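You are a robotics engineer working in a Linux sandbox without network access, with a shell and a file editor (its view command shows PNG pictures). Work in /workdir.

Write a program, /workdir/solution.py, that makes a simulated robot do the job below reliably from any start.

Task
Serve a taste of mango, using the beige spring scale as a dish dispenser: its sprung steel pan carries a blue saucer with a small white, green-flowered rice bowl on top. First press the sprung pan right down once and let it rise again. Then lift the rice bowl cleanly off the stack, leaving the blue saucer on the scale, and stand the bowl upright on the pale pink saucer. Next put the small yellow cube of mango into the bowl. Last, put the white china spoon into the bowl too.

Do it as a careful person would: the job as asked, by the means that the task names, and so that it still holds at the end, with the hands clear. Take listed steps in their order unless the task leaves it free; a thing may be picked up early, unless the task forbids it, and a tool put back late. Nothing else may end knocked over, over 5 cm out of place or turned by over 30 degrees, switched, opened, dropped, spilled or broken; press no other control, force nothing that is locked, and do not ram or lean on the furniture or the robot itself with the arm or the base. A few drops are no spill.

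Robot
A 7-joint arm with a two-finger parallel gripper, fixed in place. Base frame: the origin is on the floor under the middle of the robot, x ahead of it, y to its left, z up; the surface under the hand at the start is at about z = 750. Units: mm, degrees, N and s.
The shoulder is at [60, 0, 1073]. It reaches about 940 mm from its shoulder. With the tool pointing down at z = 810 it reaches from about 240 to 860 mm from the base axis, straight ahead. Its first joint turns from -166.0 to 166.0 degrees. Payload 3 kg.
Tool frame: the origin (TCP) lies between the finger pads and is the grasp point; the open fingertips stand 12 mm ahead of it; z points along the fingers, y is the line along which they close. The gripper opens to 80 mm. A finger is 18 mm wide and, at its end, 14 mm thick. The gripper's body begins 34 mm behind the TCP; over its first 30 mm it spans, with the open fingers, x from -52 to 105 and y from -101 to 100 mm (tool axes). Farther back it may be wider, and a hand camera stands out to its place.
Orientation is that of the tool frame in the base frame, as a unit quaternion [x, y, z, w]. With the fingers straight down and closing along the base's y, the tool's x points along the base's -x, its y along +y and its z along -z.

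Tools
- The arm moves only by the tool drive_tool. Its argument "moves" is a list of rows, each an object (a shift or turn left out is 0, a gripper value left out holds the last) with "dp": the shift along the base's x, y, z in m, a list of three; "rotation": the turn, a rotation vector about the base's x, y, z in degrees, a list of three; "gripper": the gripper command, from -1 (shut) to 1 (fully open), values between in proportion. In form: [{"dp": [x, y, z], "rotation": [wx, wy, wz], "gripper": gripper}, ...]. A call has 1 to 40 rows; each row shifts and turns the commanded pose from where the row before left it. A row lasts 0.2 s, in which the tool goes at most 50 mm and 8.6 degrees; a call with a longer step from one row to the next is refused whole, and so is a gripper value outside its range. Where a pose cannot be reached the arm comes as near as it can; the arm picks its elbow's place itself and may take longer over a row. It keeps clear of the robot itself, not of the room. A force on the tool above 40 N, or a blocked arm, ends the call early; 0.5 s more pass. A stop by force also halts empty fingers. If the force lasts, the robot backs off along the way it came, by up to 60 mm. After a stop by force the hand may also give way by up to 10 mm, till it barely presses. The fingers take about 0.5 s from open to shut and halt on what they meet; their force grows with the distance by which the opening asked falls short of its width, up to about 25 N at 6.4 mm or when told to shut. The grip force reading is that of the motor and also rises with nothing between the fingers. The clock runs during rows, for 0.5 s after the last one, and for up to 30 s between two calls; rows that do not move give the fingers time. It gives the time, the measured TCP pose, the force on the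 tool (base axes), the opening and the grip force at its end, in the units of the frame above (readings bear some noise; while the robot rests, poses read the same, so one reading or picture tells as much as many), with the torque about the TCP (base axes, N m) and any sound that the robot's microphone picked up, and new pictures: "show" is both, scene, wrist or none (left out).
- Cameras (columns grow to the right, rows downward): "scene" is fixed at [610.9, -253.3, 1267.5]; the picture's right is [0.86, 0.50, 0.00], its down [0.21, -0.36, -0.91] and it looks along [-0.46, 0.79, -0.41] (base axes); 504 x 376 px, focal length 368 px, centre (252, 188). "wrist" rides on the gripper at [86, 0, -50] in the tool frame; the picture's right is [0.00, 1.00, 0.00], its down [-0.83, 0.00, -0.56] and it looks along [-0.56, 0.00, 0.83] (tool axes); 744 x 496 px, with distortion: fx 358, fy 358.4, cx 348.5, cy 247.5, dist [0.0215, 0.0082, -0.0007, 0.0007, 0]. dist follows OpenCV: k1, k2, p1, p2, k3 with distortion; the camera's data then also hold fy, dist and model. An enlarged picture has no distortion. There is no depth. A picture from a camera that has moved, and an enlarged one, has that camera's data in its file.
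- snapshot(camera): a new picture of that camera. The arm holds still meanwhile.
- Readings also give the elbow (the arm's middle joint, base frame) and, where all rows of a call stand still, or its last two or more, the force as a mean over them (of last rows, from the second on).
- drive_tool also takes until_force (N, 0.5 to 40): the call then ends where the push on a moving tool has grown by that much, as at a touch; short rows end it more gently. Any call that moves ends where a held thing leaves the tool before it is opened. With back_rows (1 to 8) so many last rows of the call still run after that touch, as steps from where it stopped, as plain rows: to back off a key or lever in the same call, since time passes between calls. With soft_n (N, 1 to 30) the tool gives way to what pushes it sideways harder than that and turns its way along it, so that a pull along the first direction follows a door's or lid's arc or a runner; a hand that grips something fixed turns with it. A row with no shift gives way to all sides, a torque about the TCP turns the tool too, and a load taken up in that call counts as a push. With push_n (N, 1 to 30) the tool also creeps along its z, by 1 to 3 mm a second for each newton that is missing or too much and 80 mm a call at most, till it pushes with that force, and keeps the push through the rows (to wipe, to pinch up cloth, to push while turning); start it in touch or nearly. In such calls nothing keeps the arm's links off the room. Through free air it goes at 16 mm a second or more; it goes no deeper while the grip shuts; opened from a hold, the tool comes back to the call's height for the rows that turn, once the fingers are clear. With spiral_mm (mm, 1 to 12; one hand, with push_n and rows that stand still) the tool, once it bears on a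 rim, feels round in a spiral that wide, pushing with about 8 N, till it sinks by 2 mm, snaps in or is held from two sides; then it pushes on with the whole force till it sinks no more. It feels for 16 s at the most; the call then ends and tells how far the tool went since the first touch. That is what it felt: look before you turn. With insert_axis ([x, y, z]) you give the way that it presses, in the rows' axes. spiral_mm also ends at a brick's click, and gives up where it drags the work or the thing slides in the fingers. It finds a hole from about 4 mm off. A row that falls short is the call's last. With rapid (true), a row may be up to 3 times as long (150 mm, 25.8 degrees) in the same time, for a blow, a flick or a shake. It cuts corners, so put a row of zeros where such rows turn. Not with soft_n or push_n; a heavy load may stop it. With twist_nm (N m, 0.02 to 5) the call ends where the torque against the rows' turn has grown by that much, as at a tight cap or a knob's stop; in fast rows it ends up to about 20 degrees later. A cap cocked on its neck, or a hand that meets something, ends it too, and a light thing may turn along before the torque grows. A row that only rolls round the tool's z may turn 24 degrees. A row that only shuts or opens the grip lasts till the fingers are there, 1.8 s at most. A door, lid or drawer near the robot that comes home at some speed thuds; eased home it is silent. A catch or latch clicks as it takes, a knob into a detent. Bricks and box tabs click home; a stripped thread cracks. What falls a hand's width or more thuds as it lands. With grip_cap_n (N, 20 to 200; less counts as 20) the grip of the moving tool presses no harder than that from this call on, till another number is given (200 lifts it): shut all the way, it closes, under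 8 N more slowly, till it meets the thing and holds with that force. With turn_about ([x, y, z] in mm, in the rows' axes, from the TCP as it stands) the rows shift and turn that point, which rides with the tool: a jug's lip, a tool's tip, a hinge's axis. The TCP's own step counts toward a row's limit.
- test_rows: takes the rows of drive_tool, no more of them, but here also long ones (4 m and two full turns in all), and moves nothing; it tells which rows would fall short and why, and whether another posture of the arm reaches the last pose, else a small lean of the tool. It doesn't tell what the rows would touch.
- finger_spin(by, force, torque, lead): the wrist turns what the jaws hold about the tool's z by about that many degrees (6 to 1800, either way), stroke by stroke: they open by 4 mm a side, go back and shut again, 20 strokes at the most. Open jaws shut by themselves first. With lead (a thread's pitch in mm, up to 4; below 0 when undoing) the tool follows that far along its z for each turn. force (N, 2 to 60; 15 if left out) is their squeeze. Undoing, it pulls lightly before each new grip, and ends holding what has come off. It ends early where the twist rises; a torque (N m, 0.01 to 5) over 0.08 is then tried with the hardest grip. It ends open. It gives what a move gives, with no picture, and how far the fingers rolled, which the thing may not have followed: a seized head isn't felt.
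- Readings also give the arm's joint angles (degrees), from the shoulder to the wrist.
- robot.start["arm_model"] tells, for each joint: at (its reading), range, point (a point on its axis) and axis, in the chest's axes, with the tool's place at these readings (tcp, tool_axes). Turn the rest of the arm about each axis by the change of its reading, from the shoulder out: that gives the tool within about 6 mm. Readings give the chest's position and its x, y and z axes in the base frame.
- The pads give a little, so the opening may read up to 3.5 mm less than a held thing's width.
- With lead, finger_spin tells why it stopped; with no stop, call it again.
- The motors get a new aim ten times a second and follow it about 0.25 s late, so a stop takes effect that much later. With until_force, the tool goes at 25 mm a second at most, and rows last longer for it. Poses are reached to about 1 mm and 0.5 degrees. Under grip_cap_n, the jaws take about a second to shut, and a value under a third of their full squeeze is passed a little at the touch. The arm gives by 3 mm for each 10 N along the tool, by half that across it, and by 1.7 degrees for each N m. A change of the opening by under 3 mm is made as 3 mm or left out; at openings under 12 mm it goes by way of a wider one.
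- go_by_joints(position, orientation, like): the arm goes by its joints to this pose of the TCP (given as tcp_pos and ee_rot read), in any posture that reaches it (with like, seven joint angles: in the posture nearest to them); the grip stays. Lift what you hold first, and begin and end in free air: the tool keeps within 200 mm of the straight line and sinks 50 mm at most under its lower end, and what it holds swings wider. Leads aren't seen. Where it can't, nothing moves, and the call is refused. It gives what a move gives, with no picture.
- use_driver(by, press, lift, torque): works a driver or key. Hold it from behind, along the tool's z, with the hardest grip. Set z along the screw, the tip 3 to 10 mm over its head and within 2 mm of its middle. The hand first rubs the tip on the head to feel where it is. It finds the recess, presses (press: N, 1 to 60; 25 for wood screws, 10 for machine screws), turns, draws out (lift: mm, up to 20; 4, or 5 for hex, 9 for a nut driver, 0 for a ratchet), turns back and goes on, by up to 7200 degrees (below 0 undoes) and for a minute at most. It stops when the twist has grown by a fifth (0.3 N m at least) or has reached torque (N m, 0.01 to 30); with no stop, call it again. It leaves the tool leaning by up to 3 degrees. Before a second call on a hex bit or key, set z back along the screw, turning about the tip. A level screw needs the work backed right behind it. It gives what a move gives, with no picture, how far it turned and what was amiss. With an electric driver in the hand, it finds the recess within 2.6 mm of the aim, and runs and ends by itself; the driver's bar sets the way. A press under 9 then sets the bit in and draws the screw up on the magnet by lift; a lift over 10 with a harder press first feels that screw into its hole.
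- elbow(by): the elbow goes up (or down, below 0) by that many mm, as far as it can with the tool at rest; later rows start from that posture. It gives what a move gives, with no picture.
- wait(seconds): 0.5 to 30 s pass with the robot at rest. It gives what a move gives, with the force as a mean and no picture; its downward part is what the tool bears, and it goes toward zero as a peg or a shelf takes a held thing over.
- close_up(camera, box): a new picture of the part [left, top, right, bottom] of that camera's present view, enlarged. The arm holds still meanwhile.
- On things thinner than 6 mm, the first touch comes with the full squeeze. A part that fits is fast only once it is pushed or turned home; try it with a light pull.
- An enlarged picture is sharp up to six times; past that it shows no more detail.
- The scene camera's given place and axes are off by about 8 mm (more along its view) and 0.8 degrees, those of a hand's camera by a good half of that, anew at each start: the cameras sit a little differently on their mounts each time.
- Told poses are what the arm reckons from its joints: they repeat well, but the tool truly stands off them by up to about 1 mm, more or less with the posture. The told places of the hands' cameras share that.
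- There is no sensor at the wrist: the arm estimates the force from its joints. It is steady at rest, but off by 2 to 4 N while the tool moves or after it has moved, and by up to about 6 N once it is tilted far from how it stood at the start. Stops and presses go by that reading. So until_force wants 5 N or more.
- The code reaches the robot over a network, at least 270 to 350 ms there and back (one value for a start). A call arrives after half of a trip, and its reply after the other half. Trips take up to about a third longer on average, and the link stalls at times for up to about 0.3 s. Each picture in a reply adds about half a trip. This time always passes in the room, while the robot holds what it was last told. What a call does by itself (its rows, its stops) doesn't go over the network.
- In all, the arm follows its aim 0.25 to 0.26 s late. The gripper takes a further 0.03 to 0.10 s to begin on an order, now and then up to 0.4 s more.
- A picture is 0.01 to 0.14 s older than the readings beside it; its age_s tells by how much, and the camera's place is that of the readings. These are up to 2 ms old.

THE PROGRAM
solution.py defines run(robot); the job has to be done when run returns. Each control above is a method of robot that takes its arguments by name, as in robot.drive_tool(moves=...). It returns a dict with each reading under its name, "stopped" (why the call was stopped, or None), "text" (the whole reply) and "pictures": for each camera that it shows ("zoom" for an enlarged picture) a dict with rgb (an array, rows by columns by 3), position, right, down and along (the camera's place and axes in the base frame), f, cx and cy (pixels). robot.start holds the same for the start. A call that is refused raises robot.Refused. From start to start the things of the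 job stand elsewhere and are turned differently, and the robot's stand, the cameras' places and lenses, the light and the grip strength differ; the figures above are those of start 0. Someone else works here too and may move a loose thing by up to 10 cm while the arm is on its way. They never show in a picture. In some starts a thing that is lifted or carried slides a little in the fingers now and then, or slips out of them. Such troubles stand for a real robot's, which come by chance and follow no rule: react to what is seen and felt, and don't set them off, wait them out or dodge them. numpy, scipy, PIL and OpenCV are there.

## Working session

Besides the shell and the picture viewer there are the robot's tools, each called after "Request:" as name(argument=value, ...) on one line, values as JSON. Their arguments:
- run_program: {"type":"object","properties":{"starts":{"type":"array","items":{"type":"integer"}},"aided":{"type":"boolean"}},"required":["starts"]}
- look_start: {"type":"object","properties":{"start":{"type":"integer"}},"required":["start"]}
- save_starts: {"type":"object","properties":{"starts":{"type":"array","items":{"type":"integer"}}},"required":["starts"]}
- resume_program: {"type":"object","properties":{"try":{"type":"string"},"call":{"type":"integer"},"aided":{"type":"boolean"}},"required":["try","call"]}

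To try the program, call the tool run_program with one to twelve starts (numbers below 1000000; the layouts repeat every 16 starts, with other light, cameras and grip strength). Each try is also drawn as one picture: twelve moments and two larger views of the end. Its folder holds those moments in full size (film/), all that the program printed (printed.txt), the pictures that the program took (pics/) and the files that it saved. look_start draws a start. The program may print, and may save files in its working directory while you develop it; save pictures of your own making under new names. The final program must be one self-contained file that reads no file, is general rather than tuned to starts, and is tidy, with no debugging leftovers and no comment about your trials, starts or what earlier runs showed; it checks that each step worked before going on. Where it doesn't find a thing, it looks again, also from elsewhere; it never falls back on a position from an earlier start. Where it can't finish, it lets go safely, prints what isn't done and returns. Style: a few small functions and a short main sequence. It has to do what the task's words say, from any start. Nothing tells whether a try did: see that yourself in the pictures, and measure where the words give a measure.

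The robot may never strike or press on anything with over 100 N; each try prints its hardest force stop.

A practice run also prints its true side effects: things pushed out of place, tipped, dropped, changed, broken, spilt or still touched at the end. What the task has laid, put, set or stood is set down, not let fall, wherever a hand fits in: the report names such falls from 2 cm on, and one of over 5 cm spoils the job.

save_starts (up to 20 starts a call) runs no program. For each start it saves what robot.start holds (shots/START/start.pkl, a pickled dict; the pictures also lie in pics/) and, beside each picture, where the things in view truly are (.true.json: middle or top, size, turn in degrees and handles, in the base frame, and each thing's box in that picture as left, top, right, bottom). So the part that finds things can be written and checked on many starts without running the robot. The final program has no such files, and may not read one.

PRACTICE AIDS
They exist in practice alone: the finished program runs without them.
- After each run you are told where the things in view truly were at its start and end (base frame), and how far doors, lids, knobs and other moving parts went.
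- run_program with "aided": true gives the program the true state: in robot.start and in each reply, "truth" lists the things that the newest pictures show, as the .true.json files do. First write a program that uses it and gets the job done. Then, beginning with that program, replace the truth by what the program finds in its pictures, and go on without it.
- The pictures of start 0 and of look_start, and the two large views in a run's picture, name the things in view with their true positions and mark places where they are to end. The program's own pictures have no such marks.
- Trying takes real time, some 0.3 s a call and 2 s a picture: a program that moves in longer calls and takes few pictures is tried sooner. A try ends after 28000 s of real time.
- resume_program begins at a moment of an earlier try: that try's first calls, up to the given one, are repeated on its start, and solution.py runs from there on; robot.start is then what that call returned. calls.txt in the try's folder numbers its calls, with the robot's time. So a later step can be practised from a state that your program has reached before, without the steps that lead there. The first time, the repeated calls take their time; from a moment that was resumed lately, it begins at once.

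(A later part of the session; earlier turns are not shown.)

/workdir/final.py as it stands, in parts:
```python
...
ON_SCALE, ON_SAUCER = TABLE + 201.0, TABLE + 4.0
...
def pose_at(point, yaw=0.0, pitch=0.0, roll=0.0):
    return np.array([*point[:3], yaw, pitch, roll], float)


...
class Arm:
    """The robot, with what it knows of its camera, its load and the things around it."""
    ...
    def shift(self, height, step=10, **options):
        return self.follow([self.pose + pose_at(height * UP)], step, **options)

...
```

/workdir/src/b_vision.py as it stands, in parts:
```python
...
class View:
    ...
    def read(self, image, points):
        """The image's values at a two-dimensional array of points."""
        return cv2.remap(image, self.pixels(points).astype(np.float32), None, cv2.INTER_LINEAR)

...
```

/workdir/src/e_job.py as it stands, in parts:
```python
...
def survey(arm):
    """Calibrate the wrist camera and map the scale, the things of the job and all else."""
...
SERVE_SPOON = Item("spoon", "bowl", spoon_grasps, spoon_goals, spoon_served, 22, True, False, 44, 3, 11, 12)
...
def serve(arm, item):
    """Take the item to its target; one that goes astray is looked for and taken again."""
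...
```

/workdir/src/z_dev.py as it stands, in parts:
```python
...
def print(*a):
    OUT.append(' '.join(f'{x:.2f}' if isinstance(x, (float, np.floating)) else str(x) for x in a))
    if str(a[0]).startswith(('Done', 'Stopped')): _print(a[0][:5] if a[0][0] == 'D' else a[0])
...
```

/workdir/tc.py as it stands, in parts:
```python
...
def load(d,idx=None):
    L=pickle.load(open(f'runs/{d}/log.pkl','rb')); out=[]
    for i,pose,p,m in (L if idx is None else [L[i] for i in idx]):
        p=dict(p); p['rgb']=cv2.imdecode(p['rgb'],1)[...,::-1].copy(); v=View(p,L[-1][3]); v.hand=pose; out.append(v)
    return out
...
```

```bash
cd /workdir; cat src/d_arm.py src/c_plan.py
```

```text
# ---------------------------------------------------------------- the arm and its surroundings

def rows_for(poses):
    turns = turn_of(poses[1:]) * turn_of(poses[:-1]).inv()
    return [{"dp": (shift / 1000).tolist(), "rotation": turn.tolist()}
            for shift, turn in zip(np.diff(poses[:, :3], axis=0), turns.as_rotvec(degrees=True))]


class Arm:
    """The robot, with what it knows of its camera, its load and the things around it."""

    def __init__(self, robot):
        self.robot, self.reading, self.mount = robot, robot.start, np.zeros(6)
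        self.clutter, self.bulk, self.places = np.zeros((0, 3)), dict(BULK), {}
        self.load, self.taken_at, self.doubted = NO_LOAD, None, []

    @property
    def pose(self):
        frame = np.eye(4)
        frame[:3, :3] = (Rotation.from_quat(self.reading["ee_rot"]) * FINGERS_DOWN.inv()).as_matrix()
        frame[:3, 3] = self.reading["tcp_pos"]
        return hand_pose(frame)

    def look(self):
        return View(self.robot.snapshot(camera="wrist")["pictures"]["wrist"], self.mount)

    def grip(self, *openings):
        rows = [row for opening in openings for row in ({"gripper": float(np.clip(opening / 40 - 1, -1, 1))}, {}, {})]
        self.reading = self.robot.drive_tool(moves=rows)

    def holds(self):
        """A light grip is hard to tell from the noise, so a low force is read again."""
        for _ in range(3):
            if self.reading["gripper_force"] > 0.4:
                return self.reading["finger_gap"] > 1.2
            self.reading = self.robot.wait(seconds=0.5)
        return False

    def has_lost_load(self):
        return len(self.load) > 0 and not self.holds()

    def follow(self, path, step=30, **options):
        """Go through these poses; False if something stopped the hand."""
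        rows = rows_for(np.vstack([self.pose, spaced([self.pose, *path], step, 7.5)]))
        for first in range(0, len(rows), 40):
            self.reading = self.robot.drive_tool(moves=rows[first:first + 40], **options)
            if self.reading["stopped"]:
                return False
        return True

    def shift(self, height, step=10, **options):
        return self.follow([self.pose + pose_at(height * UP)], step, **options)

    def raise_elbow(self):
        self.reading = self.robot.elbow(by=100)

    def obstacles(self, without=None):
        things = [to_base(pose, self.bulk[name]) for name, pose in self.places.items() if name != without]
        return cKDTree(np.vstack([self.clutter] + things))

    def route(self, end):
        """The first way to this pose that keeps clear, or else the clearest."""
        obstacles, opening, ranked = self.obstacles(), self.reading["finger_gap"], []
        enough = min(25, clearance(obstacles, np.array([self.pose, end]), opening, self.load).min() - 2)
        for path in routes(self.pose, end, self.places["stack"]):
            gap = clearance(obstacles, spaced(path, 20, 10), opening, self.load).min()
            ranked.append((min(gap, enough), path))
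            if gap >= enough:
                break
        return max(ranked, key=lambda item: item[0])[1]

    def fits(self, pose):
        return clearance(self.obstacles(), pose[None], self.reading["finger_gap"], self.load)[0] > 15

    def travel(self, end):
        return self.follow(self.route(end)[1:], 25 if len(self.load) else 40)

    def choose(self, goals, hovers, costs, opening, without=None):
        """Of these poses for the hand, the clearest and handiest that the arm reaches: (hover, goal), or None."""
        off_middle = abs(goals[:, 3] - bearing(goals[:, :3] - SHOULDER) - WRIST_MIDDLE)
        obstacles = self.obstacles(without)
        gaps = np.min([clearance(obstacles, poses, opening, NO_LOAD) for poses in np.linspace(goals, hovers, 3)], 0)
        turning = abs(goals[:, 3:] - self.pose[3:]).sum(1)
        merits = np.minimum(gaps, 22) - costs - turning / 60 - 2 * (turning > 8) - ramp(off_middle, 100, 140) * 3
        usable = [i for i in np.argsort(-merits) if gaps[i] > -3 and off_middle[i] < WRIST_SPAN]
        for i in usable[:12]:
            trial = self.robot.test_rows(moves=rows_for(np.array([*self.route(hovers[i]), goals[i]])))
            if "would fall short" not in trial:
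                return hovers[i], goals[i]
        return None


# ---------------------------------------------------------------- keeping clear

def columns(spots, heights):
    """Points that fill upright columns standing on the table."""
    return np.vstack([spots[heights >= level] * [1, 1, 0] + (TABLE + level) * UP for level in range(4, 200, 8)])


def bare_cloth(views, points):
    return np.max([view.read(view.colours["cloth"], points) for view in views], 0)


def scale_points(views, stack):
    """Points on the scale, from its foot: the pan, and the square body turned to fit the cloth that it hides."""
    square = grid(np.zeros(3), SCALE_HALF_WIDTH, 7).reshape(-1, 3)
    footprints = to_base(np.array([pose_at(stack, yaw) for yaw in range(0, 90, 2)]), square)
    footprint = footprints[bare_cloth(views, footprints).mean(1).argmin()]
    pan = [oval(radius, radius, height, 90)
           for radius, height in ((PAN_RADIUS, PAN_HEIGHT), (90, 204), (70, 196), (75, 219), (40, 200))]
    return np.vstack([columns(footprint, np.full(len(footprint), SCALE_HEIGHT)) - stack[:3]] + pan)


def clutter_points(views, area, known):
    """Whatever else hides the cloth, as high as the views agree on it; known holds (pose, radius) to leave out."""
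    bare = ndimage.binary_opening(ndimage.binary_closing(bare_cloth(views, area) > 0.5, iterations=2), iterations=3)
    table = cv2.fillConvexPoly(np.zeros(bare.shape, np.uint8), cv2.convexHull(cv2.findNonZero(bare.astype(np.uint8))), 1)
    hidden = ndimage.binary_fill_holes(~bare & ndimage.binary_erosion(table, iterations=12))
    for pose, radius in known:
        hidden &= apart(area, pose) > radius
    hidden = ndimage.binary_opening(hidden, iterations=4)
    levels, costs = np.arange(0, 160, 6), []
    for level in levels:
        layer = area + level * UP
        shots = [np.where(view.sees(layer)[..., None], view.read(view.rgb, layer) / view.light, np.nan) for view in views]
        gaps = [np.fmin(abs(a - b).sum(2), 0.5) for a, b in combinations(shots, 2)]
        costs.append(cv2.GaussianBlur(np.mean(gaps, 0), (0, 0), 5) + level / 3000)
    heights = ndimage.maximum_filter(ndimage.median_filter(levels[np.argmin(costs, 0)], 11) * hidden, 45) + 4
    keep = (slice(None, None, 3),) * 2
    return columns(area[keep][hidden[keep]], heights[keep][hidden[keep]])


def balls(xs, ys, zs, radius):
    return np.array([[x, y, z, radius] for x, y, z in product(xs, ys, zs)], float)


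# Balls that wrap the hand, in the axes of its pose: body, box, camera, stalk and wrist.
HAND = np.vstack([
    balls([0], np.linspace(-82, 82, 11), [52], 20), balls([0], np.linspace(-76, 76, 8), [76], 28),
    balls([40], [-8, 8], [67, 80], 16), balls([-92], [0], [59], 17), balls([-68], [0], [70], 10),
    balls([-48], [0], [79], 10), balls([0], [-60, 60], [128], 32), balls([0], [0], [125, 165, 205, 250], 48),
])
NO_LOAD = np.zeros((0, 4))
HOVER = 75.0

# Points on the loose things, in their own axes.
BULK = {
    "bowl": np.vstack([oval(radius, radius, height, 48)
                       for radius, height in ((BOWL_RADIUS, BOWL_HEIGHT), (47, 28), (25, 0))]),
    "saucer": oval(70, 70, 22, 60),
    "mango": np.vstack([MANGO.outline, MANGO.outline * [1, 1, 0]]),
    "spoon": SPOON.outline,
}


def forearm_balls(poses):
    """Centres of balls that wrap the forearm, with the elbow up and leaning a little to the right."""
    def direction(vector):
        return vector / np.linalg.norm(vector, axis=-1, keepdims=True)

    back = turn_of(poses).as_matrix()[..., 2]
    flange, elbow = poses[:, :3] + 207 * back, SHOULDER + 200 * UP
    for _ in range(3):
        left = direction(np.cross(elbow - flange, back))
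        wrist = flange + 88 * np.cross(back, left)
        line, span = direction(wrist - SHOULDER), np.linalg.norm(wrist - SHOULDER, axis=1, keepdims=True)
        along = np.minimum((span ** 2 + 327 ** 2 - 393 ** 2) / (2 * span), 327)
        right = direction(np.cross(line, UP))
        elbow = SHOULDER + along * line + np.sqrt(327 ** 2 - along ** 2) * (0.95 * np.cross(right, line) + 0.3 * right)
    return np.stack([wrist + up * direction(elbow - wrist) + side * left
                     for up, side in ((0, 0), (0, 70), (80, 70), (160, 50), (220, 0), (300, 0))], 1)


def clearance(obstacles, poses, opening, load):
    """The gap between the arm, with the balls of its load, and the nearest obstacle, for each pose."""
    fingers = balls([0], [-opening / 2 - 7, opening / 2 + 7], [-5, 8, 22], 4)
    parts = np.vstack([HAND, fingers, load])
    centres = np.concatenate([to_base(poses, parts[:, :3]), forearm_balls(poses)], 1)
    radii = np.r_[parts[:, 3], [56] * 6]
    gaps = obstacles.query(centres, distance_upper_bound=100)[0] - radii
    over_table = centres[:, :len(HAND), 2] - HAND[:, 3] - TABLE
    return np.minimum(gaps.min(1), over_table.min(1) + 6)


def spaced(path, step, turn):
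    """The path's poses after the first, at most step and turn apart, with a pause at each corner."""
    poses = []
    for a, b in zip(path, path[1:]):
        count = int(np.ceil(max(np.linalg.norm(b[:3] - a[:3]) / step, abs(b[3:] - a[3:]).sum() / turn)))
        if count:
            poses += [*np.linspace(a, b, count + 1)[1:], b]
    return np.array(poses[:-1] or path[-1:])


def routes(start, end, stack):
    """Ways between two poses, the short and low ones first: straight, round the scale or over it."""
    def outside(pose, berth):
        return pose + pose_at(max(0, berth - apart(pose, stack)) * unit(bearing(pose - stack)))

    yield [start, end]
    for height, berth in product((0, TABLE + 160, TABLE + 340), (0, 220, 280, 340)):
        first, last = outside(start, berth), outside(end, berth)
        between = [outside(pose, berth) for pose in np.linspace(first, last, 5)] if berth else [first.copy(), last.copy()]
        for pose in between:
            pose[2] = max(start[2], end[2], height)
        yield [start, first, *between, last, end]
```

```bash
cd /workdir; cat src/b_vision.py src/z_dev.py build.sh; cat runs/026_start9008/calls.txt; cat runs/026_start9008/printed.txt; ls runs/026_start9008/pics
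```

```text
# ---------------------------------------------------------------- pictures

def ramp(value, zero, one):
    return np.clip((value - zero) / (one - zero), 0, 1)


class View:
    """A picture without distortion, with its camera and its colour maps."""

    def __init__(self, picture, mount=np.zeros(6)):
        self.picture, self.f = picture, picture["f"]
        self.middle = np.array([picture["cx"], picture["cy"]])
        rgb = picture["rgb"]
        if "dist" in picture:
            lens, ideal = (np.array([[self.f, 0, picture["cx"]], [0, fy, picture["cy"]], [0, 0, 1]])
                           for fy in (picture["fy"], self.f))
            size = rgb.shape[1::-1]
            maps = cv2.initUndistortRectifyMap(lens, np.array(picture["dist"]), None, ideal, size, cv2.CV_32FC1)
            rgb = cv2.remap(rgb, *maps, cv2.INTER_LINEAR, borderMode=cv2.BORDER_REPLICATE)
        self.rgb, self.edge_maps = rgb.astype(np.float32), {}
        self.remount(mount)
        hue, saturation, value = cv2.split(cv2.cvtColor(cv2.GaussianBlur(self.rgb, (0, 0), 0.7), cv2.COLOR_RGB2HSV))
        self.hue, self.light = hue, np.percentile(value, 70)
        beige_or_blue = (abs(hue - 35) < 20) | (abs(hue - 203) < 35)
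        vivid = ramp(saturation - 0.17 * beige_or_blue, 0.33, 0.43).astype(np.float32)
        self.colours = {
            "pale": ramp(saturation, 0.42, 0.27),
            "white": ramp(saturation, 0.42, 0.27) * ramp(value / self.light, 0.45, 0.75),
            "yellow": ramp(abs(hue - 40), 13, 7) * ramp(saturation, 0.45, 0.65),
            "blue": ramp(abs(hue - 203), 35, 20) * ramp(saturation, 0.12, 0.25),
            "cloth": vivid * ramp(value / self.light, 0.1, 0.25),
        }

    def remount(self, mount):
        """Correct the camera's told place by a shift and a turn in its own axes."""
        axes = np.array([self.picture[key] for key in ("right", "down", "along")])
        self.position = self.picture["position"] + mount[:3] @ axes
        self.axes = Rotation.from_rotvec(mount[3:], degrees=True).as_matrix() @ axes

    def pixels(self, points):
        local = (points - self.position) @ self.axes.T
        return self.middle + self.f * local[..., :2] / np.maximum(local[..., 2:], 1)

    def on_table(self, pixels):
        rays = np.c_[(pixels - self.middle) / self.f, np.ones(len(pixels))] @ self.axes
        return self.position + rays * (TABLE - self.position[2]) / rays[:, 2:]

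    def sees(self, points):
        pixels = self.pixels(points)
        return ((pixels > 0) & (pixels < np.array(self.rgb.shape[1::-1]) - 1)).all(-1)

    def read(self, image, points):
        """The image's values at a two-dimensional array of points."""
        return cv2.remap(image, self.pixels(points).astype(np.float32), None, cv2.INTER_LINEAR)

    def edges(self, blur):
        """Edge strength against the local contrast, as a vector at twice the edge's angle."""
        if blur not in self.edge_maps:
            smooth = cv2.GaussianBlur(self.rgb / self.light, (0, 0), blur)
            down, across = np.gradient(smooth * blur, axis=(0, 1))
            xx, yy, xy = (across ** 2).sum(2), (down ** 2).sum(2), (across * down).sum(2)
            contrast = (xx + yy) / 2 + cv2.GaussianBlur(xx + yy, (0, 0), 2.5 * blur) + 0.02 ** 2
            self.edge_maps[blur] = np.dstack([yy - xx, -2 * xy]) / contrast[..., None]
        return self.edge_maps[blur]


def calibrate(views, area):
    """The wrist camera's mounting error, from making the views agree on the cloth."""
    pairs = []
    for a, b in combinations(views, 2):
        first, second = (view.read(view.rgb[..., 1], area).astype(np.uint8) for view in (a, b))
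        cloth = [cv2.blur(view.read(view.colours["cloth"], area), (15, 15)) > 0.6 for view in (a, b)]
        start = cv2.goodFeaturesToTrack(first, 400, 0.02, 8, mask=(cloth[0] & cloth[1]).astype(np.uint8))
        if start is None:
            continue
        end, good, _ = cv2.calcOpticalFlowPyrLK(first, second, start, None, winSize=(25, 25), maxLevel=2)
        step = area[1, 1, 0] - area[0, 0, 0]
        spots = [area[0, 0] + step * np.pad(p[good[:, 0] > 0, 0, ::-1], ((0, 0), (0, 1))) for p in (start, end)]
        pairs.append((a, b, a.pixels(spots[0]), b.pixels(spots[1])))

    def misfit(mount):
        for view in views:
            view.remount(mount)
        gaps = [(a.on_table(p) - b.on_table(q))[:, :2].ravel() for a, b, p, q in pairs]
        return np.concatenate(gaps + [mount / [8, 8, 8, 0.8, 0.8, 0.8]])

    mount = np.zeros(6)
    for tolerance in (3, 0.6):
        mount = least_squares(misfit, mount, loss="cauchy", f_scale=tolerance).x
    misfit(mount)
    return mount


# ---------------------------------------------------------------- finding things

# outline, tangents: its edges; sides: how far they drop on the camera's side;
# core, body: points that show its colour; yaws: the turns to try; least: the lowest match;
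# share: how much of it has to be in the picture for a full match.
Shape = namedtuple("Shape", "outline tangents sides colour core body yaws least share", defaults=[1.0])


def shape(lines, colour, core, body=None, yaws=(0,), sides=0.0, least=0.3):
    outline = np.vstack(lines)
    tangents = np.vstack([np.gradient(line, axis=0) for line in lines])
    tangents /= np.linalg.norm(tangents, axis=1, keepdims=True)
    return Shape(outline, tangents, sides, colour, core, core if body is None else body, np.array(yaws), least)


def cube_shape(length, width, height):
    corners = np.array([[1, 1, 0], [-1, 1, 0], [-1, -1, 0], [1, -1, 0]]) * [length / 2 - 0.4, width / 2 - 0.4, 0]
    top = (height - 2) * UP
    lines = [np.linspace(a, b, 14)[1:-1] + top for a, b in zip(corners, np.roll(corners, -1, 0))]
    body = np.vstack([oval(9, 9, height, 8), corners * 0.7 + top, top])
    return shape(lines, "yellow", oval(7, 7, height, 6), body, range(0, 180, 10), sides=height - 4, least=0.33)


def spoon_shape():
    """The origin lies under the middle of the head, and the handle runs along -x."""
    handle = np.linspace([-40, 0, 11.5], [-96, 0, 4], 12)
    lines = [oval(26.5, 20.7, 11, 32), handle + [0, 3.8, 0], handle - [0, 3.8, 0]]
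    body = np.vstack([oval(19, 14, 9, 10), handle])
    return shape(lines, "white", oval(12, 12, 9, 6), body, range(0, 360, 4), least=0.66)


STACK = shape([oval(PAN_RADIUS, PAN_RADIUS, PAN_HEIGHT, 48), oval(75, 75, 217, 48)],
              "blue", oval(67, 67, 215, 24), least=0.17)
BOWL = shape([oval(53.7, 53.7, 55.3, 96)], "white", oval(44, 44, BOWL_HEIGHT, 16), least=0.42)
SAUCER = shape([oval(69.6, 69.6, 21, 72)], "white", oval(62, 62, 20, 24), least=0.42)
HALF_SAUCER = shape([np.roll(SAUCER.outline, 16, 0)[:33]], "pale", np.roll(SAUCER.core, 5, 0)[:11])
MANGO = cube_shape(32, 28, 24)
SPOON = spoon_shape()

# The ways in which each thing may stand, as (shape, height of its foot).
STANCES = {
    "stack": [(STACK, TABLE)],
    "saucer": [(SAUCER, TABLE)],
    "bowl": [(BOWL, ON_SCALE), (BOWL, ON_SAUCER), (BOWL, TABLE)],
    "mango": [(MANGO, TABLE), (cube_shape(32, 24, 28), TABLE), (cube_shape(28, 24, 32), TABLE)],
    "spoon": [(SPOON, TABLE)],
}


def match(view, thing, poses, detail):
    """How well the thing shows at each pose, by its edges at this detail and by its colour."""
    points = to_base(poses, thing.outline)
    tangents = to_base(poses, thing.outline + thing.tangents) - points
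    facing = (np.cross(tangents, UP) * (view.position - points)).sum(-1) > 0
    points = points - thing.sides * facing[..., None] * UP
    u, v = np.moveaxis(view.pixels(points + tangents) - view.pixels(points), -1, 0)
    size = view.f / np.median(np.linalg.norm(poses[:, :3] - view.position, axis=1))
    edges = view.read(view.edges(max(1, round(detail * size))), points)
    along = (edges[..., 0] * (u * u - v * v) + edges[..., 1] * 2 * u * v) / (u * u + v * v + 1e-9)
    body = to_base(poses, thing.body)
    scores = along.mean(1) / np.maximum(view.sees(points).mean(1), thing.share)
    scores *= view.read(view.colours[thing.colour], body).mean(1) / np.maximum(view.sees(body).mean(1), thing.share)
    if thing.colour == "yellow":  # printed fruit is shaded, the mango is of one hue
        scores /= 1 + (view.read(view.hue, body).std(1) / 3) ** 2
    return scores


def match_many(view, thing, poses, detail):
    return np.concatenate([[]] + [match(view, thing, poses[i:i + 4000], detail) for i in range(0, len(poses), 4000)])


def refine(view, thing, pose, spread):
    """The best pose near this one, and its match; spread tells how free each part of it is."""
    random = np.random.default_rng(0)
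    for narrowing in 0.78 ** np.arange(14):
        poses = np.vstack([pose, pose + random.normal(size=(120, 6)) * spread * narrowing])
        scores = match(view, thing, poses, 1.5 if narrowing > 0.4 else 0.5)
        pose = poses[scores.argmax()]
    return pose, scores.max()


def search(view, thing, centre, reach):
    """Places for the thing, level with the centre and within reach of it, as (pose, match)."""
    spots = grid(centre, reach, 3)
    tint = view.read(view.colours[thing.colour], spots + thing.core.mean(0) * UP)
    around = cv2.blur(tint, (25, 25))
    merit = np.mean([view.read(view.colours[thing.colour], spots + point) for point in thing.core], 0)
    merit = np.where(merit > 0.25, merit - around / 2, 0).ravel()
    best = np.argsort(-merit)[:40000 // len(thing.yaws)]
    spots = spots.reshape(-1, 3)[best[merit[best] > 0]]
    poses = np.zeros((len(spots), len(thing.yaws), 6))
    poses[..., :3], poses[..., 3] = spots[:, None], thing.yaws
    poses = poses.reshape(-1, 6)
    scores = match_many(view, thing, poses, 1.5)
    found = []
    while len(found) < 4 and len(scores) and scores.max() > thing.least / 3:
        pose = poses[scores.argmax()]
        found.append(refine(view, thing, pose, [2, 2, 0, 3 * (len(thing.yaws) > 1), 0, 0]))
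        scores[apart(poses, pose) < 20] = 0
    return sorted(found, key=lambda item: -item[1])


def find(views, name, centre, reach, doubted=(), lenience=1.0, share=1.0):
    """The thing's pose by its best match in these views, or None. Doubted places count for less."""
    found = []
    for view, (thing, level) in product(views, STANCES[name]):
        thing = thing._replace(least=thing.least * lenience, share=share)
        found += [(pose, score - sum(apart(pose, place) < 12 for place in doubted) / 4)
                  for pose, score in search(view, thing, pose_at([*centre[:2], level]), reach) if score > thing.least]
    return max(found, key=lambda item: item[1])[0] if found else None


def find_near(view, name, expected):
    """The same in a close view, which may cut the thing off."""
    return find([view], name, expected, 130, lenience=0.85, share=0.5)


def slid_hold(view, hand, name, hold):
    """The hand's frame in that of the held thing, corrected if the picture shows that it has slid."""
    if np.linalg.inv(hold)[0, 3] > 20:  # the fingers hide it from the camera
        return hold
    slides = np.array([[x, 0, -drop, 0, swing, 0]
                       for x, drop, swing in product(range(-7, 8), range(24), range(-60, 61, 3))], float)
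    poses = hand_pose(matrix(hand) @ matrix(slides) @ np.linalg.inv(hold))
    thing = STANCES[name][0][0]._replace(colour="pale", share=0.3)
    scores = match_many(view, thing, poses, 1.0) - abs(slides) @ [0.01, 0, 0.003, 0, 0.004, 0]
    shift = np.linalg.norm(poses[scores.argmax(), :3] - poses[abs(slides).sum(1).argmin(), :3])
    return np.linalg.inv(matrix(poses[scores.argmax()])) @ matrix(hand) if scores.max() > 0.3 and shift > 11 else hold




# ---- development logging
import pickle, time, re
np.set_printoptions(precision=1, suppress=True, linewidth=200)
LOG, OUT, NOTES = [], [], []
def _wrap(owner, name, show):
    fn = getattr(owner, name) if owner else globals()[name]
    def inner(*a, **k):
        r = fn(*a, **k); m = show(r, *a, **k)
        if m: OUT.append(m)
        return r
    setattr(owner, name, inner) if owner else globals().__setitem__(name, inner)
_print = print
def print(*a):
    OUT.append(' '.join(f'{x:.2f}' if isinstance(x, (float, np.floating)) else str(x) for x in a))
    if str(a[0]).startswith(('Done', 'Stopped')): _print(a[0][:5] if a[0][0] == 'D' else a[0])
_names = {id(t.outline): f'{k}{i if k == "mango" else ""}' for k, v in STANCES.items() for i, (t, _) in enumerate(v)}
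def _look(r, arm):
    p = dict(r.picture); p['rgb'] = cv2.imencode('.jpg', p['rgb'][..., ::-1], [1, 97])[1]
    LOG.append((len(LOG), arm.pose, p, arm.mount.copy())); return f'look #{len(LOG) - 1}'
def _state(arm):
    r = arm.reading; s = r['stopped'] or ''
    if 'left the tool' in s: NOTES.append(f"SLIP z{arm.pose[2]:.0f}")
    elif s and 'as much as was asked' not in s: NOTES.append(s[:60])
    return f"F {r['ft_force']} gap {r['finger_gap']} {r['gripper_force']} q {np.round(r['joint angles']).astype(int)} el {np.round(r['elbow']).astype(int)} {r.get('heard') or ''} {s[:75]}"
_wrap(Arm, 'look', _look)
_wrap(Arm, 'follow', lambda r, arm, path, *a, **k: f"t{arm.reading['clock']} go({len(path)}) {path[-1]} err {(arm.pose - path[-1])[:3]} " + _state(arm))
_wrap(Arm, 'raise_elbow', lambda r, arm: f"t{arm.reading['clock']} elbow " + _state(arm))
_wrap(Arm, 'grip', lambda r, arm, *o: f"grip {o[-1]:.1f}: {arm.reading['finger_gap']} {arm.reading['gripper_force']}")
_wrap(Arm, 'choose', lambda r, arm, g, h, c, o, w=None: "choose NONE" if r is None else f"choose {r[1]} gap {clearance(arm.obstacles(w), r[1][None], o, NO_LOAD)}")
_wrap(None, 'search', lambda r, v, th, c, reach: r and f"  search {_names[id(th.outline)]} {reach}: " + '; '.join(f'{p[:4]} {s:.2f}' for p, s in r[:2]))
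_wrap(None, 'survey', lambda r, arm: f"SURVEY {arm.mount} {arm.places}")
def _step(n):
    def show(r, arm, item, *a):
        ok = r is not None and bool(np.any(r))
        if not ok: NOTES.append(f'{n} {item.name} no')
        return f"== {n} {item.name}: {ok}"
    return show
for _n in ('pick', 'put', 'is_served'): _wrap(None, _n, _step(_n))
_wrap(None, 'locate', lambda r, arm, name: NOTES.append(f'locate {name}') or f"== located {name} {arm.places[name]}")
_wrap(None, 'slid_hold', lambda r, v, h, name, hold: None if r is hold else NOTES.append(f'slid {name}'))
_run = run
def run(robot):
    try: _run(robot)
    finally:
        pickle.dump(LOG, open('log.pkl', 'wb')); open('out.txt', 'w').write('\n'.join(OUT) + '\n')
        if NOTES: _print(', '.join(NOTES))
#!/bin/bash
cd /workdir
cat src/[a-e]_*.py > final.py
if [ "$1" = final ]; then cp final.py solution.py; else cat final.py src/z_dev.py > solution.py; fi
python3 -c "import solution"
1 4.0 s drive_tool
2 4.3 s snapshot
3 8.7 s drive_tool
4 9.1 s snapshot
5 10.9 s drive_tool
6 11.3 s snapshot
7 13.4 s drive_tool
8 13.9 s snapshot
9 16.0 s drive_tool
10 16.4 s snapshot
Stopped, as the scale was not found. Not done: look over the table; press the pan down and let it rise; stand the bowl on the pink saucer, leaving the blue one; put the mango into the bowl; put the spoon into the bowl.
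000_scene.json
000_scene.png
000_wrist.json
000_wrist.png
002_wrist.json
002_wrist.png
005_wrist.json
005_wrist.png
007_wrist.json
007_wrist.png
009_wrist.json
009_wrist.png
012_wrist.json
012_wrist.png
```

```bash
cd /workdir; for f in runs/026_start9008/pics/*wrist.json; do python3 -c "
import json,sys
d=json.load(open('$f')); print('$f'[-14:], {k:d[k] for k in d if k in ('position','along','right','tcp_pos')})"; done; cat runs/026_start9008/pics/000_wrist.json; ls runs/026_start9008 runs/026_start9008/film
```

```text
000_wrist.json {'position': [-203.3, 356.5, 1253.1], 'right': [0.0004, 1.0, -0.0], 'along': [0.5613, -0.0002, -0.8276]}
002_wrist.json {'position': [-155.7, 362.1, 1256.1], 'right': [-0.1167, 0.9931, -0.0037], 'along': [0.5591, 0.0627, -0.8267]}
005_wrist.json {'position': [-157.6, 429.0, 1277.6], 'right': [-0.9989, -0.0469, 0.0019], 'along': [-0.0279, 0.5596, -0.8283]}
007_wrist.json {'position': [-154.7, 429.9, 1277.2], 'right': [-0.9989, -0.0466, 0.0018], 'along': [-0.0276, 0.5596, -0.8282]}
009_wrist.json {'position': [-152.4, 429.1, 1278.5], 'right': [-0.9989, -0.0463, 0.0018], 'along': [-0.0274, 0.5596, -0.8283]}
012_wrist.json {'position': [-139.7, 422.1, 1278.2], 'right': [-0.9998, -0.0176, 0.0019], 'along': [-0.0114, 0.5606, -0.828]}
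{"position": [-203.3, 356.5, 1253.1], "right": [0.0004, 1.0, -0.0], "down": [0.8277, -0.0003, 0.5613], "along": [0.5613, -0.0002, -0.8276], "f": 358.0, "cx": 348.5, "cy": 247.5, "fy": 358.4, "dist": [0.0215, 0.0082, -0.0007, 0.0007, 0], "model": "radial", "age_s": 0.035}runs/026_start9008:
calls.txt
film
film.png
pics
printed.txt
solution.py

runs/026_start9008/film:
00_0s.png
01_0s.png
02_9s.png
03_9s.png
04_9s.png
05_9s.png
06_14s.png
07_14s.png
08_14s.png
09_14s.png
10_17s.png
11_17s.png
```

Request:
save_starts(starts=[9008,7006,8007])

```text
shots/9008: start.pkl, pics/000_scene.true.json, pics/000_wrist.true.json
shots/7006: start.pkl, pics/000_scene.true.json, pics/000_wrist.true.json
shots/8007: start.pkl, pics/000_scene.true.json, pics/000_wrist.true.json
```

```bash
cd /workdir; python3 -c "
import pickle,json
s=pickle.load(open('shots/9008/start.pkl','rb'))
print({k:v for k,v in s.items() if k not in ('pictures','text','arm_model')})
print(s['arm_model'])
print(open('shots/9008/pics/000_scene.true.json').read()[:2500])
"; cat runs/026_start9008/calls.txt | head -3
```

```text
{'stopped': None, 'clock': 0.0, 'tcp_pos': [-117.8, 356.1, 1201.9], 'ee_rot': [0.0, 1.0, 0.0, 0.0], 'ft_force': [0.0, 0.0, 0.0], 'ft_torque': [0.0, 0.0, 0.0], 'finger_gap': 80.0, 'gripper_force': 0.0, 'joint angles': [50.3, -48.5, 45.3, 126.1, 32.2, 92.0, 85.4], 'elbow': [-112.0, -114.9, 1325.8], 'chest position': [0.0, -0.0, 1073.0], 'chest axes': [[1.0, 0.0002, 0.0], [-0.0002, 1.0, 0.0], [0.0, 0.0, 1.0]]}
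{'at': [50.34, -48.52, 45.29, 126.15, 32.22, 91.97, 85.39], 'range': [[-164.0, 164.0], [-99.0, 99.0], [-164.0, 164.0], [6.0, 174.0], [-164.0, 164.0], [-33.0, 179.0], [-209.0, 119.0]], 'point': [[60.0, 0.0, 0.0], [60.0, 0.0, 0.0], [-91.1, -182.3, 209.3], [-111.7, -115.2, 252.8], [-124.8, 268.4, 335.9], [-124.8, 268.4, 335.9], [-117.8, 356.2, 229.0]], 'axis': [[0.0, 0.0, 1.0], [-0.7698, 0.6383, 0.0], [-0.4782, -0.5768, 0.6623], [-0.842, 0.0867, -0.5325], [0.0805, 0.9961, 0.0349], [-0.9968, 0.0805, 0.0004], [-0.0004, 0.0005, -1.0]], 'slides': [False, False, False, False, False, False, False], 'tcp': [-117.8, 356.2, 129.0], 'tool_axes': [[-1.0, 0.0002, 0.0004], [0.0002, 1.0, 0.0005], [-0.0004, 0.0005, -1.0]]}
{"time_s": 0.0, "things": [{"name": "spring scale pan", "centre": [353.0, 636.0, 951.0], "moves": "slides", "axis": [0.0, 0.0, -1.0], "now": 2.2, "shut_open": [0.0, 22.0], "box": [320, 146, 404, 174]}, {"name": "green-flowered rice bowl", "centre": [353.0, 636.0, 979.0], "size": [108.0, 103.0, 56.0], "yaw": -135.0, "tilt": 0, "foot_top_z": [951.0, 1007.0], "box": [341, 134, 385, 163]}, {"name": "melamine saucer", "centre": [379.0, 283.0, 761.0], "size": [140.0, 133.0, 22.0], "yaw": 93.0, "tilt": 0, "foot_top_z": [750.0, 772.0], "box": [296, 279, 369, 326]}, {"name": "mango piece", "centre": [199.0, 541.0, 762.0], "size": [32.0, 28.0, 24.0], "yaw": -156.0, "tilt": 0, "foot_top_z": [750.0, 774.0], "box": [282, 224, 295, 235]}, {"name": "china spoon", "centre": [10.0, 733.0, 757.0], "size": [125.0, 42.0, 15.0], "yaw": -138.0, "tilt": 0, "foot_top_z": [750.0, 765.0], "box": [237, 192, 273, 199]}, {"name": "melamine saucer", "centre": [353.0, 636.0, 958.0], "size": [150.0, 143.0, 22.0], "yaw": -135.0, "tilt": 0, "foot_top_z": [947.0, 969.0], "box": [331, 147, 392, 167]}]}
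1 4.0 s drive_tool
2 4.3 s snapshot
3 8.7 s drive_tool
```

View /workdir/runs/026_start9008/film.png

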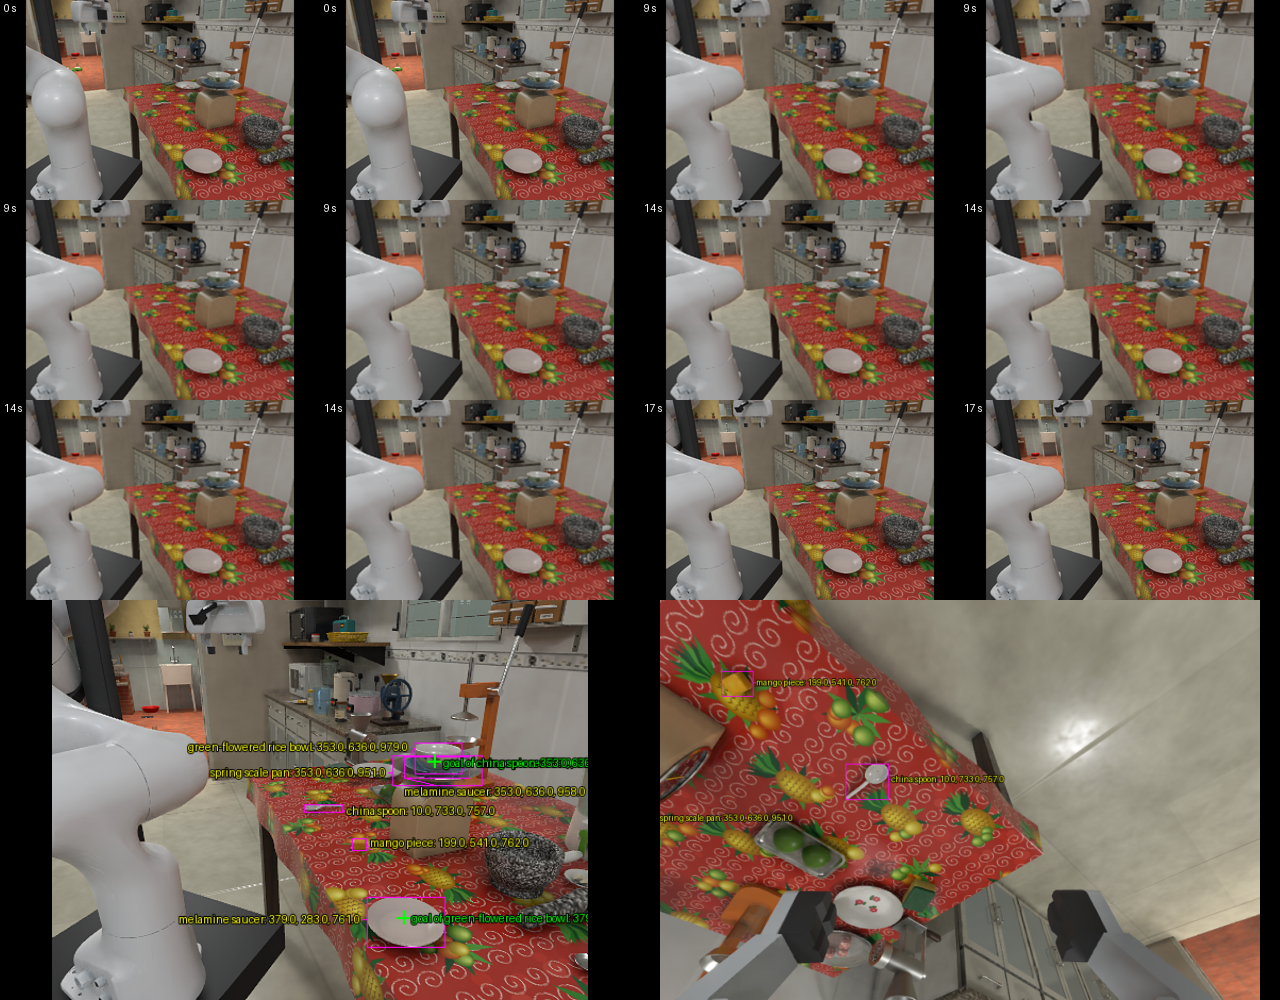

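```bash
cd /workdir; ./build.sh; cat lg.sh
```

```text
#!/bin/bash
# lg.sh run pattern nlines
awk "/$2/{f=1} f" runs/$1/out.txt | sed -E 's/ err \[[^]]*\]//; s/ q \[[^]]*\] el \[[^]]*\]//; s/ +/ /g; s/joints allow.*//; s/stopped in row/STOP/; s/the force on the tool changed by as much as was asked.*/touch/' | cut -c1-${4:-190} | head -${3:-40}
```

Request:
run_program(starts=[9008,7006], aided=true)

```text
start 9008: the program ran to its end; ended at 18 s after 10 calls; force stops 0; side effects: none; picture: runs/028_start9008/film.png
truly, at the start (base frame, mm): spring scale pan middle [353.0, 636.0, 951.0], slid to 2.2 (shut 0.0, open 22.0); green-flowered rice bowl middle [353.0, 636.0, 979.0], turned -135.0 degrees; melamine saucer middle [379.0, 283.0, 761.0], turned 93.0 degrees; mango piece middle [199.0, 541.0, 762.0], turned -156.0 degrees; china spoon middle [10.0, 733.0, 757.0], turned -138.0 degrees; melamine saucer middle [353.0, 636.0, 958.0], turned -135.0 degrees
truly, at the end (base frame, mm): spring scale pan middle [353.0, 636.0, 951.0], slid to 2.2 (shut 0.0, open 22.0); green-flowered rice bowl middle [353.0, 636.0, 979.0], turned -135.0 degrees; melamine saucer middle [379.0, 283.0, 761.0], turned 93.0 degrees; mango piece middle [199.0, 541.0, 762.0], turned -156.0 degrees; china spoon middle [10.0, 733.0, 757.0], turned -138.0 degrees; melamine saucer middle [353.0, 636.0, 958.0], turned -135.0 degrees
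truly, parts that move: spring scale pan slides from 0 (shut) to 22 (open) mm: 2.2 at the start, 2.2 to 2.2 on the way, 2.2 at the end
Stopped, as the scale was not found. Not done: look over the table; press the pan down and let it rise; stand the bowl on the pink saucer, leaving the blue one; put the mango into the bowl; put the spoon into the bowl.

start 7006: the program ran to its end; ended at 283 s after 116 calls; force stops 0; side effects: none; picture: runs/028_start7006/film.png
truly, at the start (base frame, mm): spring scale pan middle [424.0, 636.0, 951.0], slid to 2.2 (shut 0.0, open 22.0); green-flowered rice bowl middle [424.0, 636.0, 979.0], turned -135.0 degrees; melamine saucer middle [518.0, 230.0, 761.0], turned 99.0 degrees; mango piece middle [515.0, 434.0, 762.0], turned 37.0 degrees; china spoon middle [182.0, 634.0, 757.0], turned -3.0 degrees; melamine saucer middle [424.0, 636.0, 958.0], turned -135.0 degrees
truly, at the end (base frame, mm): spring scale pan middle [424.0, 637.0, 952.0], slid to 0.6 (shut 0.0, open 22.0); green-flowered rice bowl middle [520.0, 233.0, 782.0], turned -130.0 degrees; melamine saucer middle [519.0, 230.0, 761.0], turned 99.0 degrees; mango piece middle [518.0, 234.0, 770.0], turned 38.0 degrees; china spoon middle [502.0, 239.0, 803.0], turned 2.0 degrees; melamine saucer middle [424.0, 637.0, 960.0], turned -135.0 degrees
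truly, parts that move: spring scale pan slides from 0 (shut) to 22 (open) mm: 2.2 at the start, 0.6 to 22 on the way, 0.6 at the end; spring scale needle turns from 0 (shut) to 360 (open) degrees: 35.2 at the start, 10 to 356.4 on the way, 10 at the end; salad spinner crank turns from 0 (shut) to 360 (open) degrees: 0 at the start, 0 to 0 on the way, 0 at the end
Done:
```

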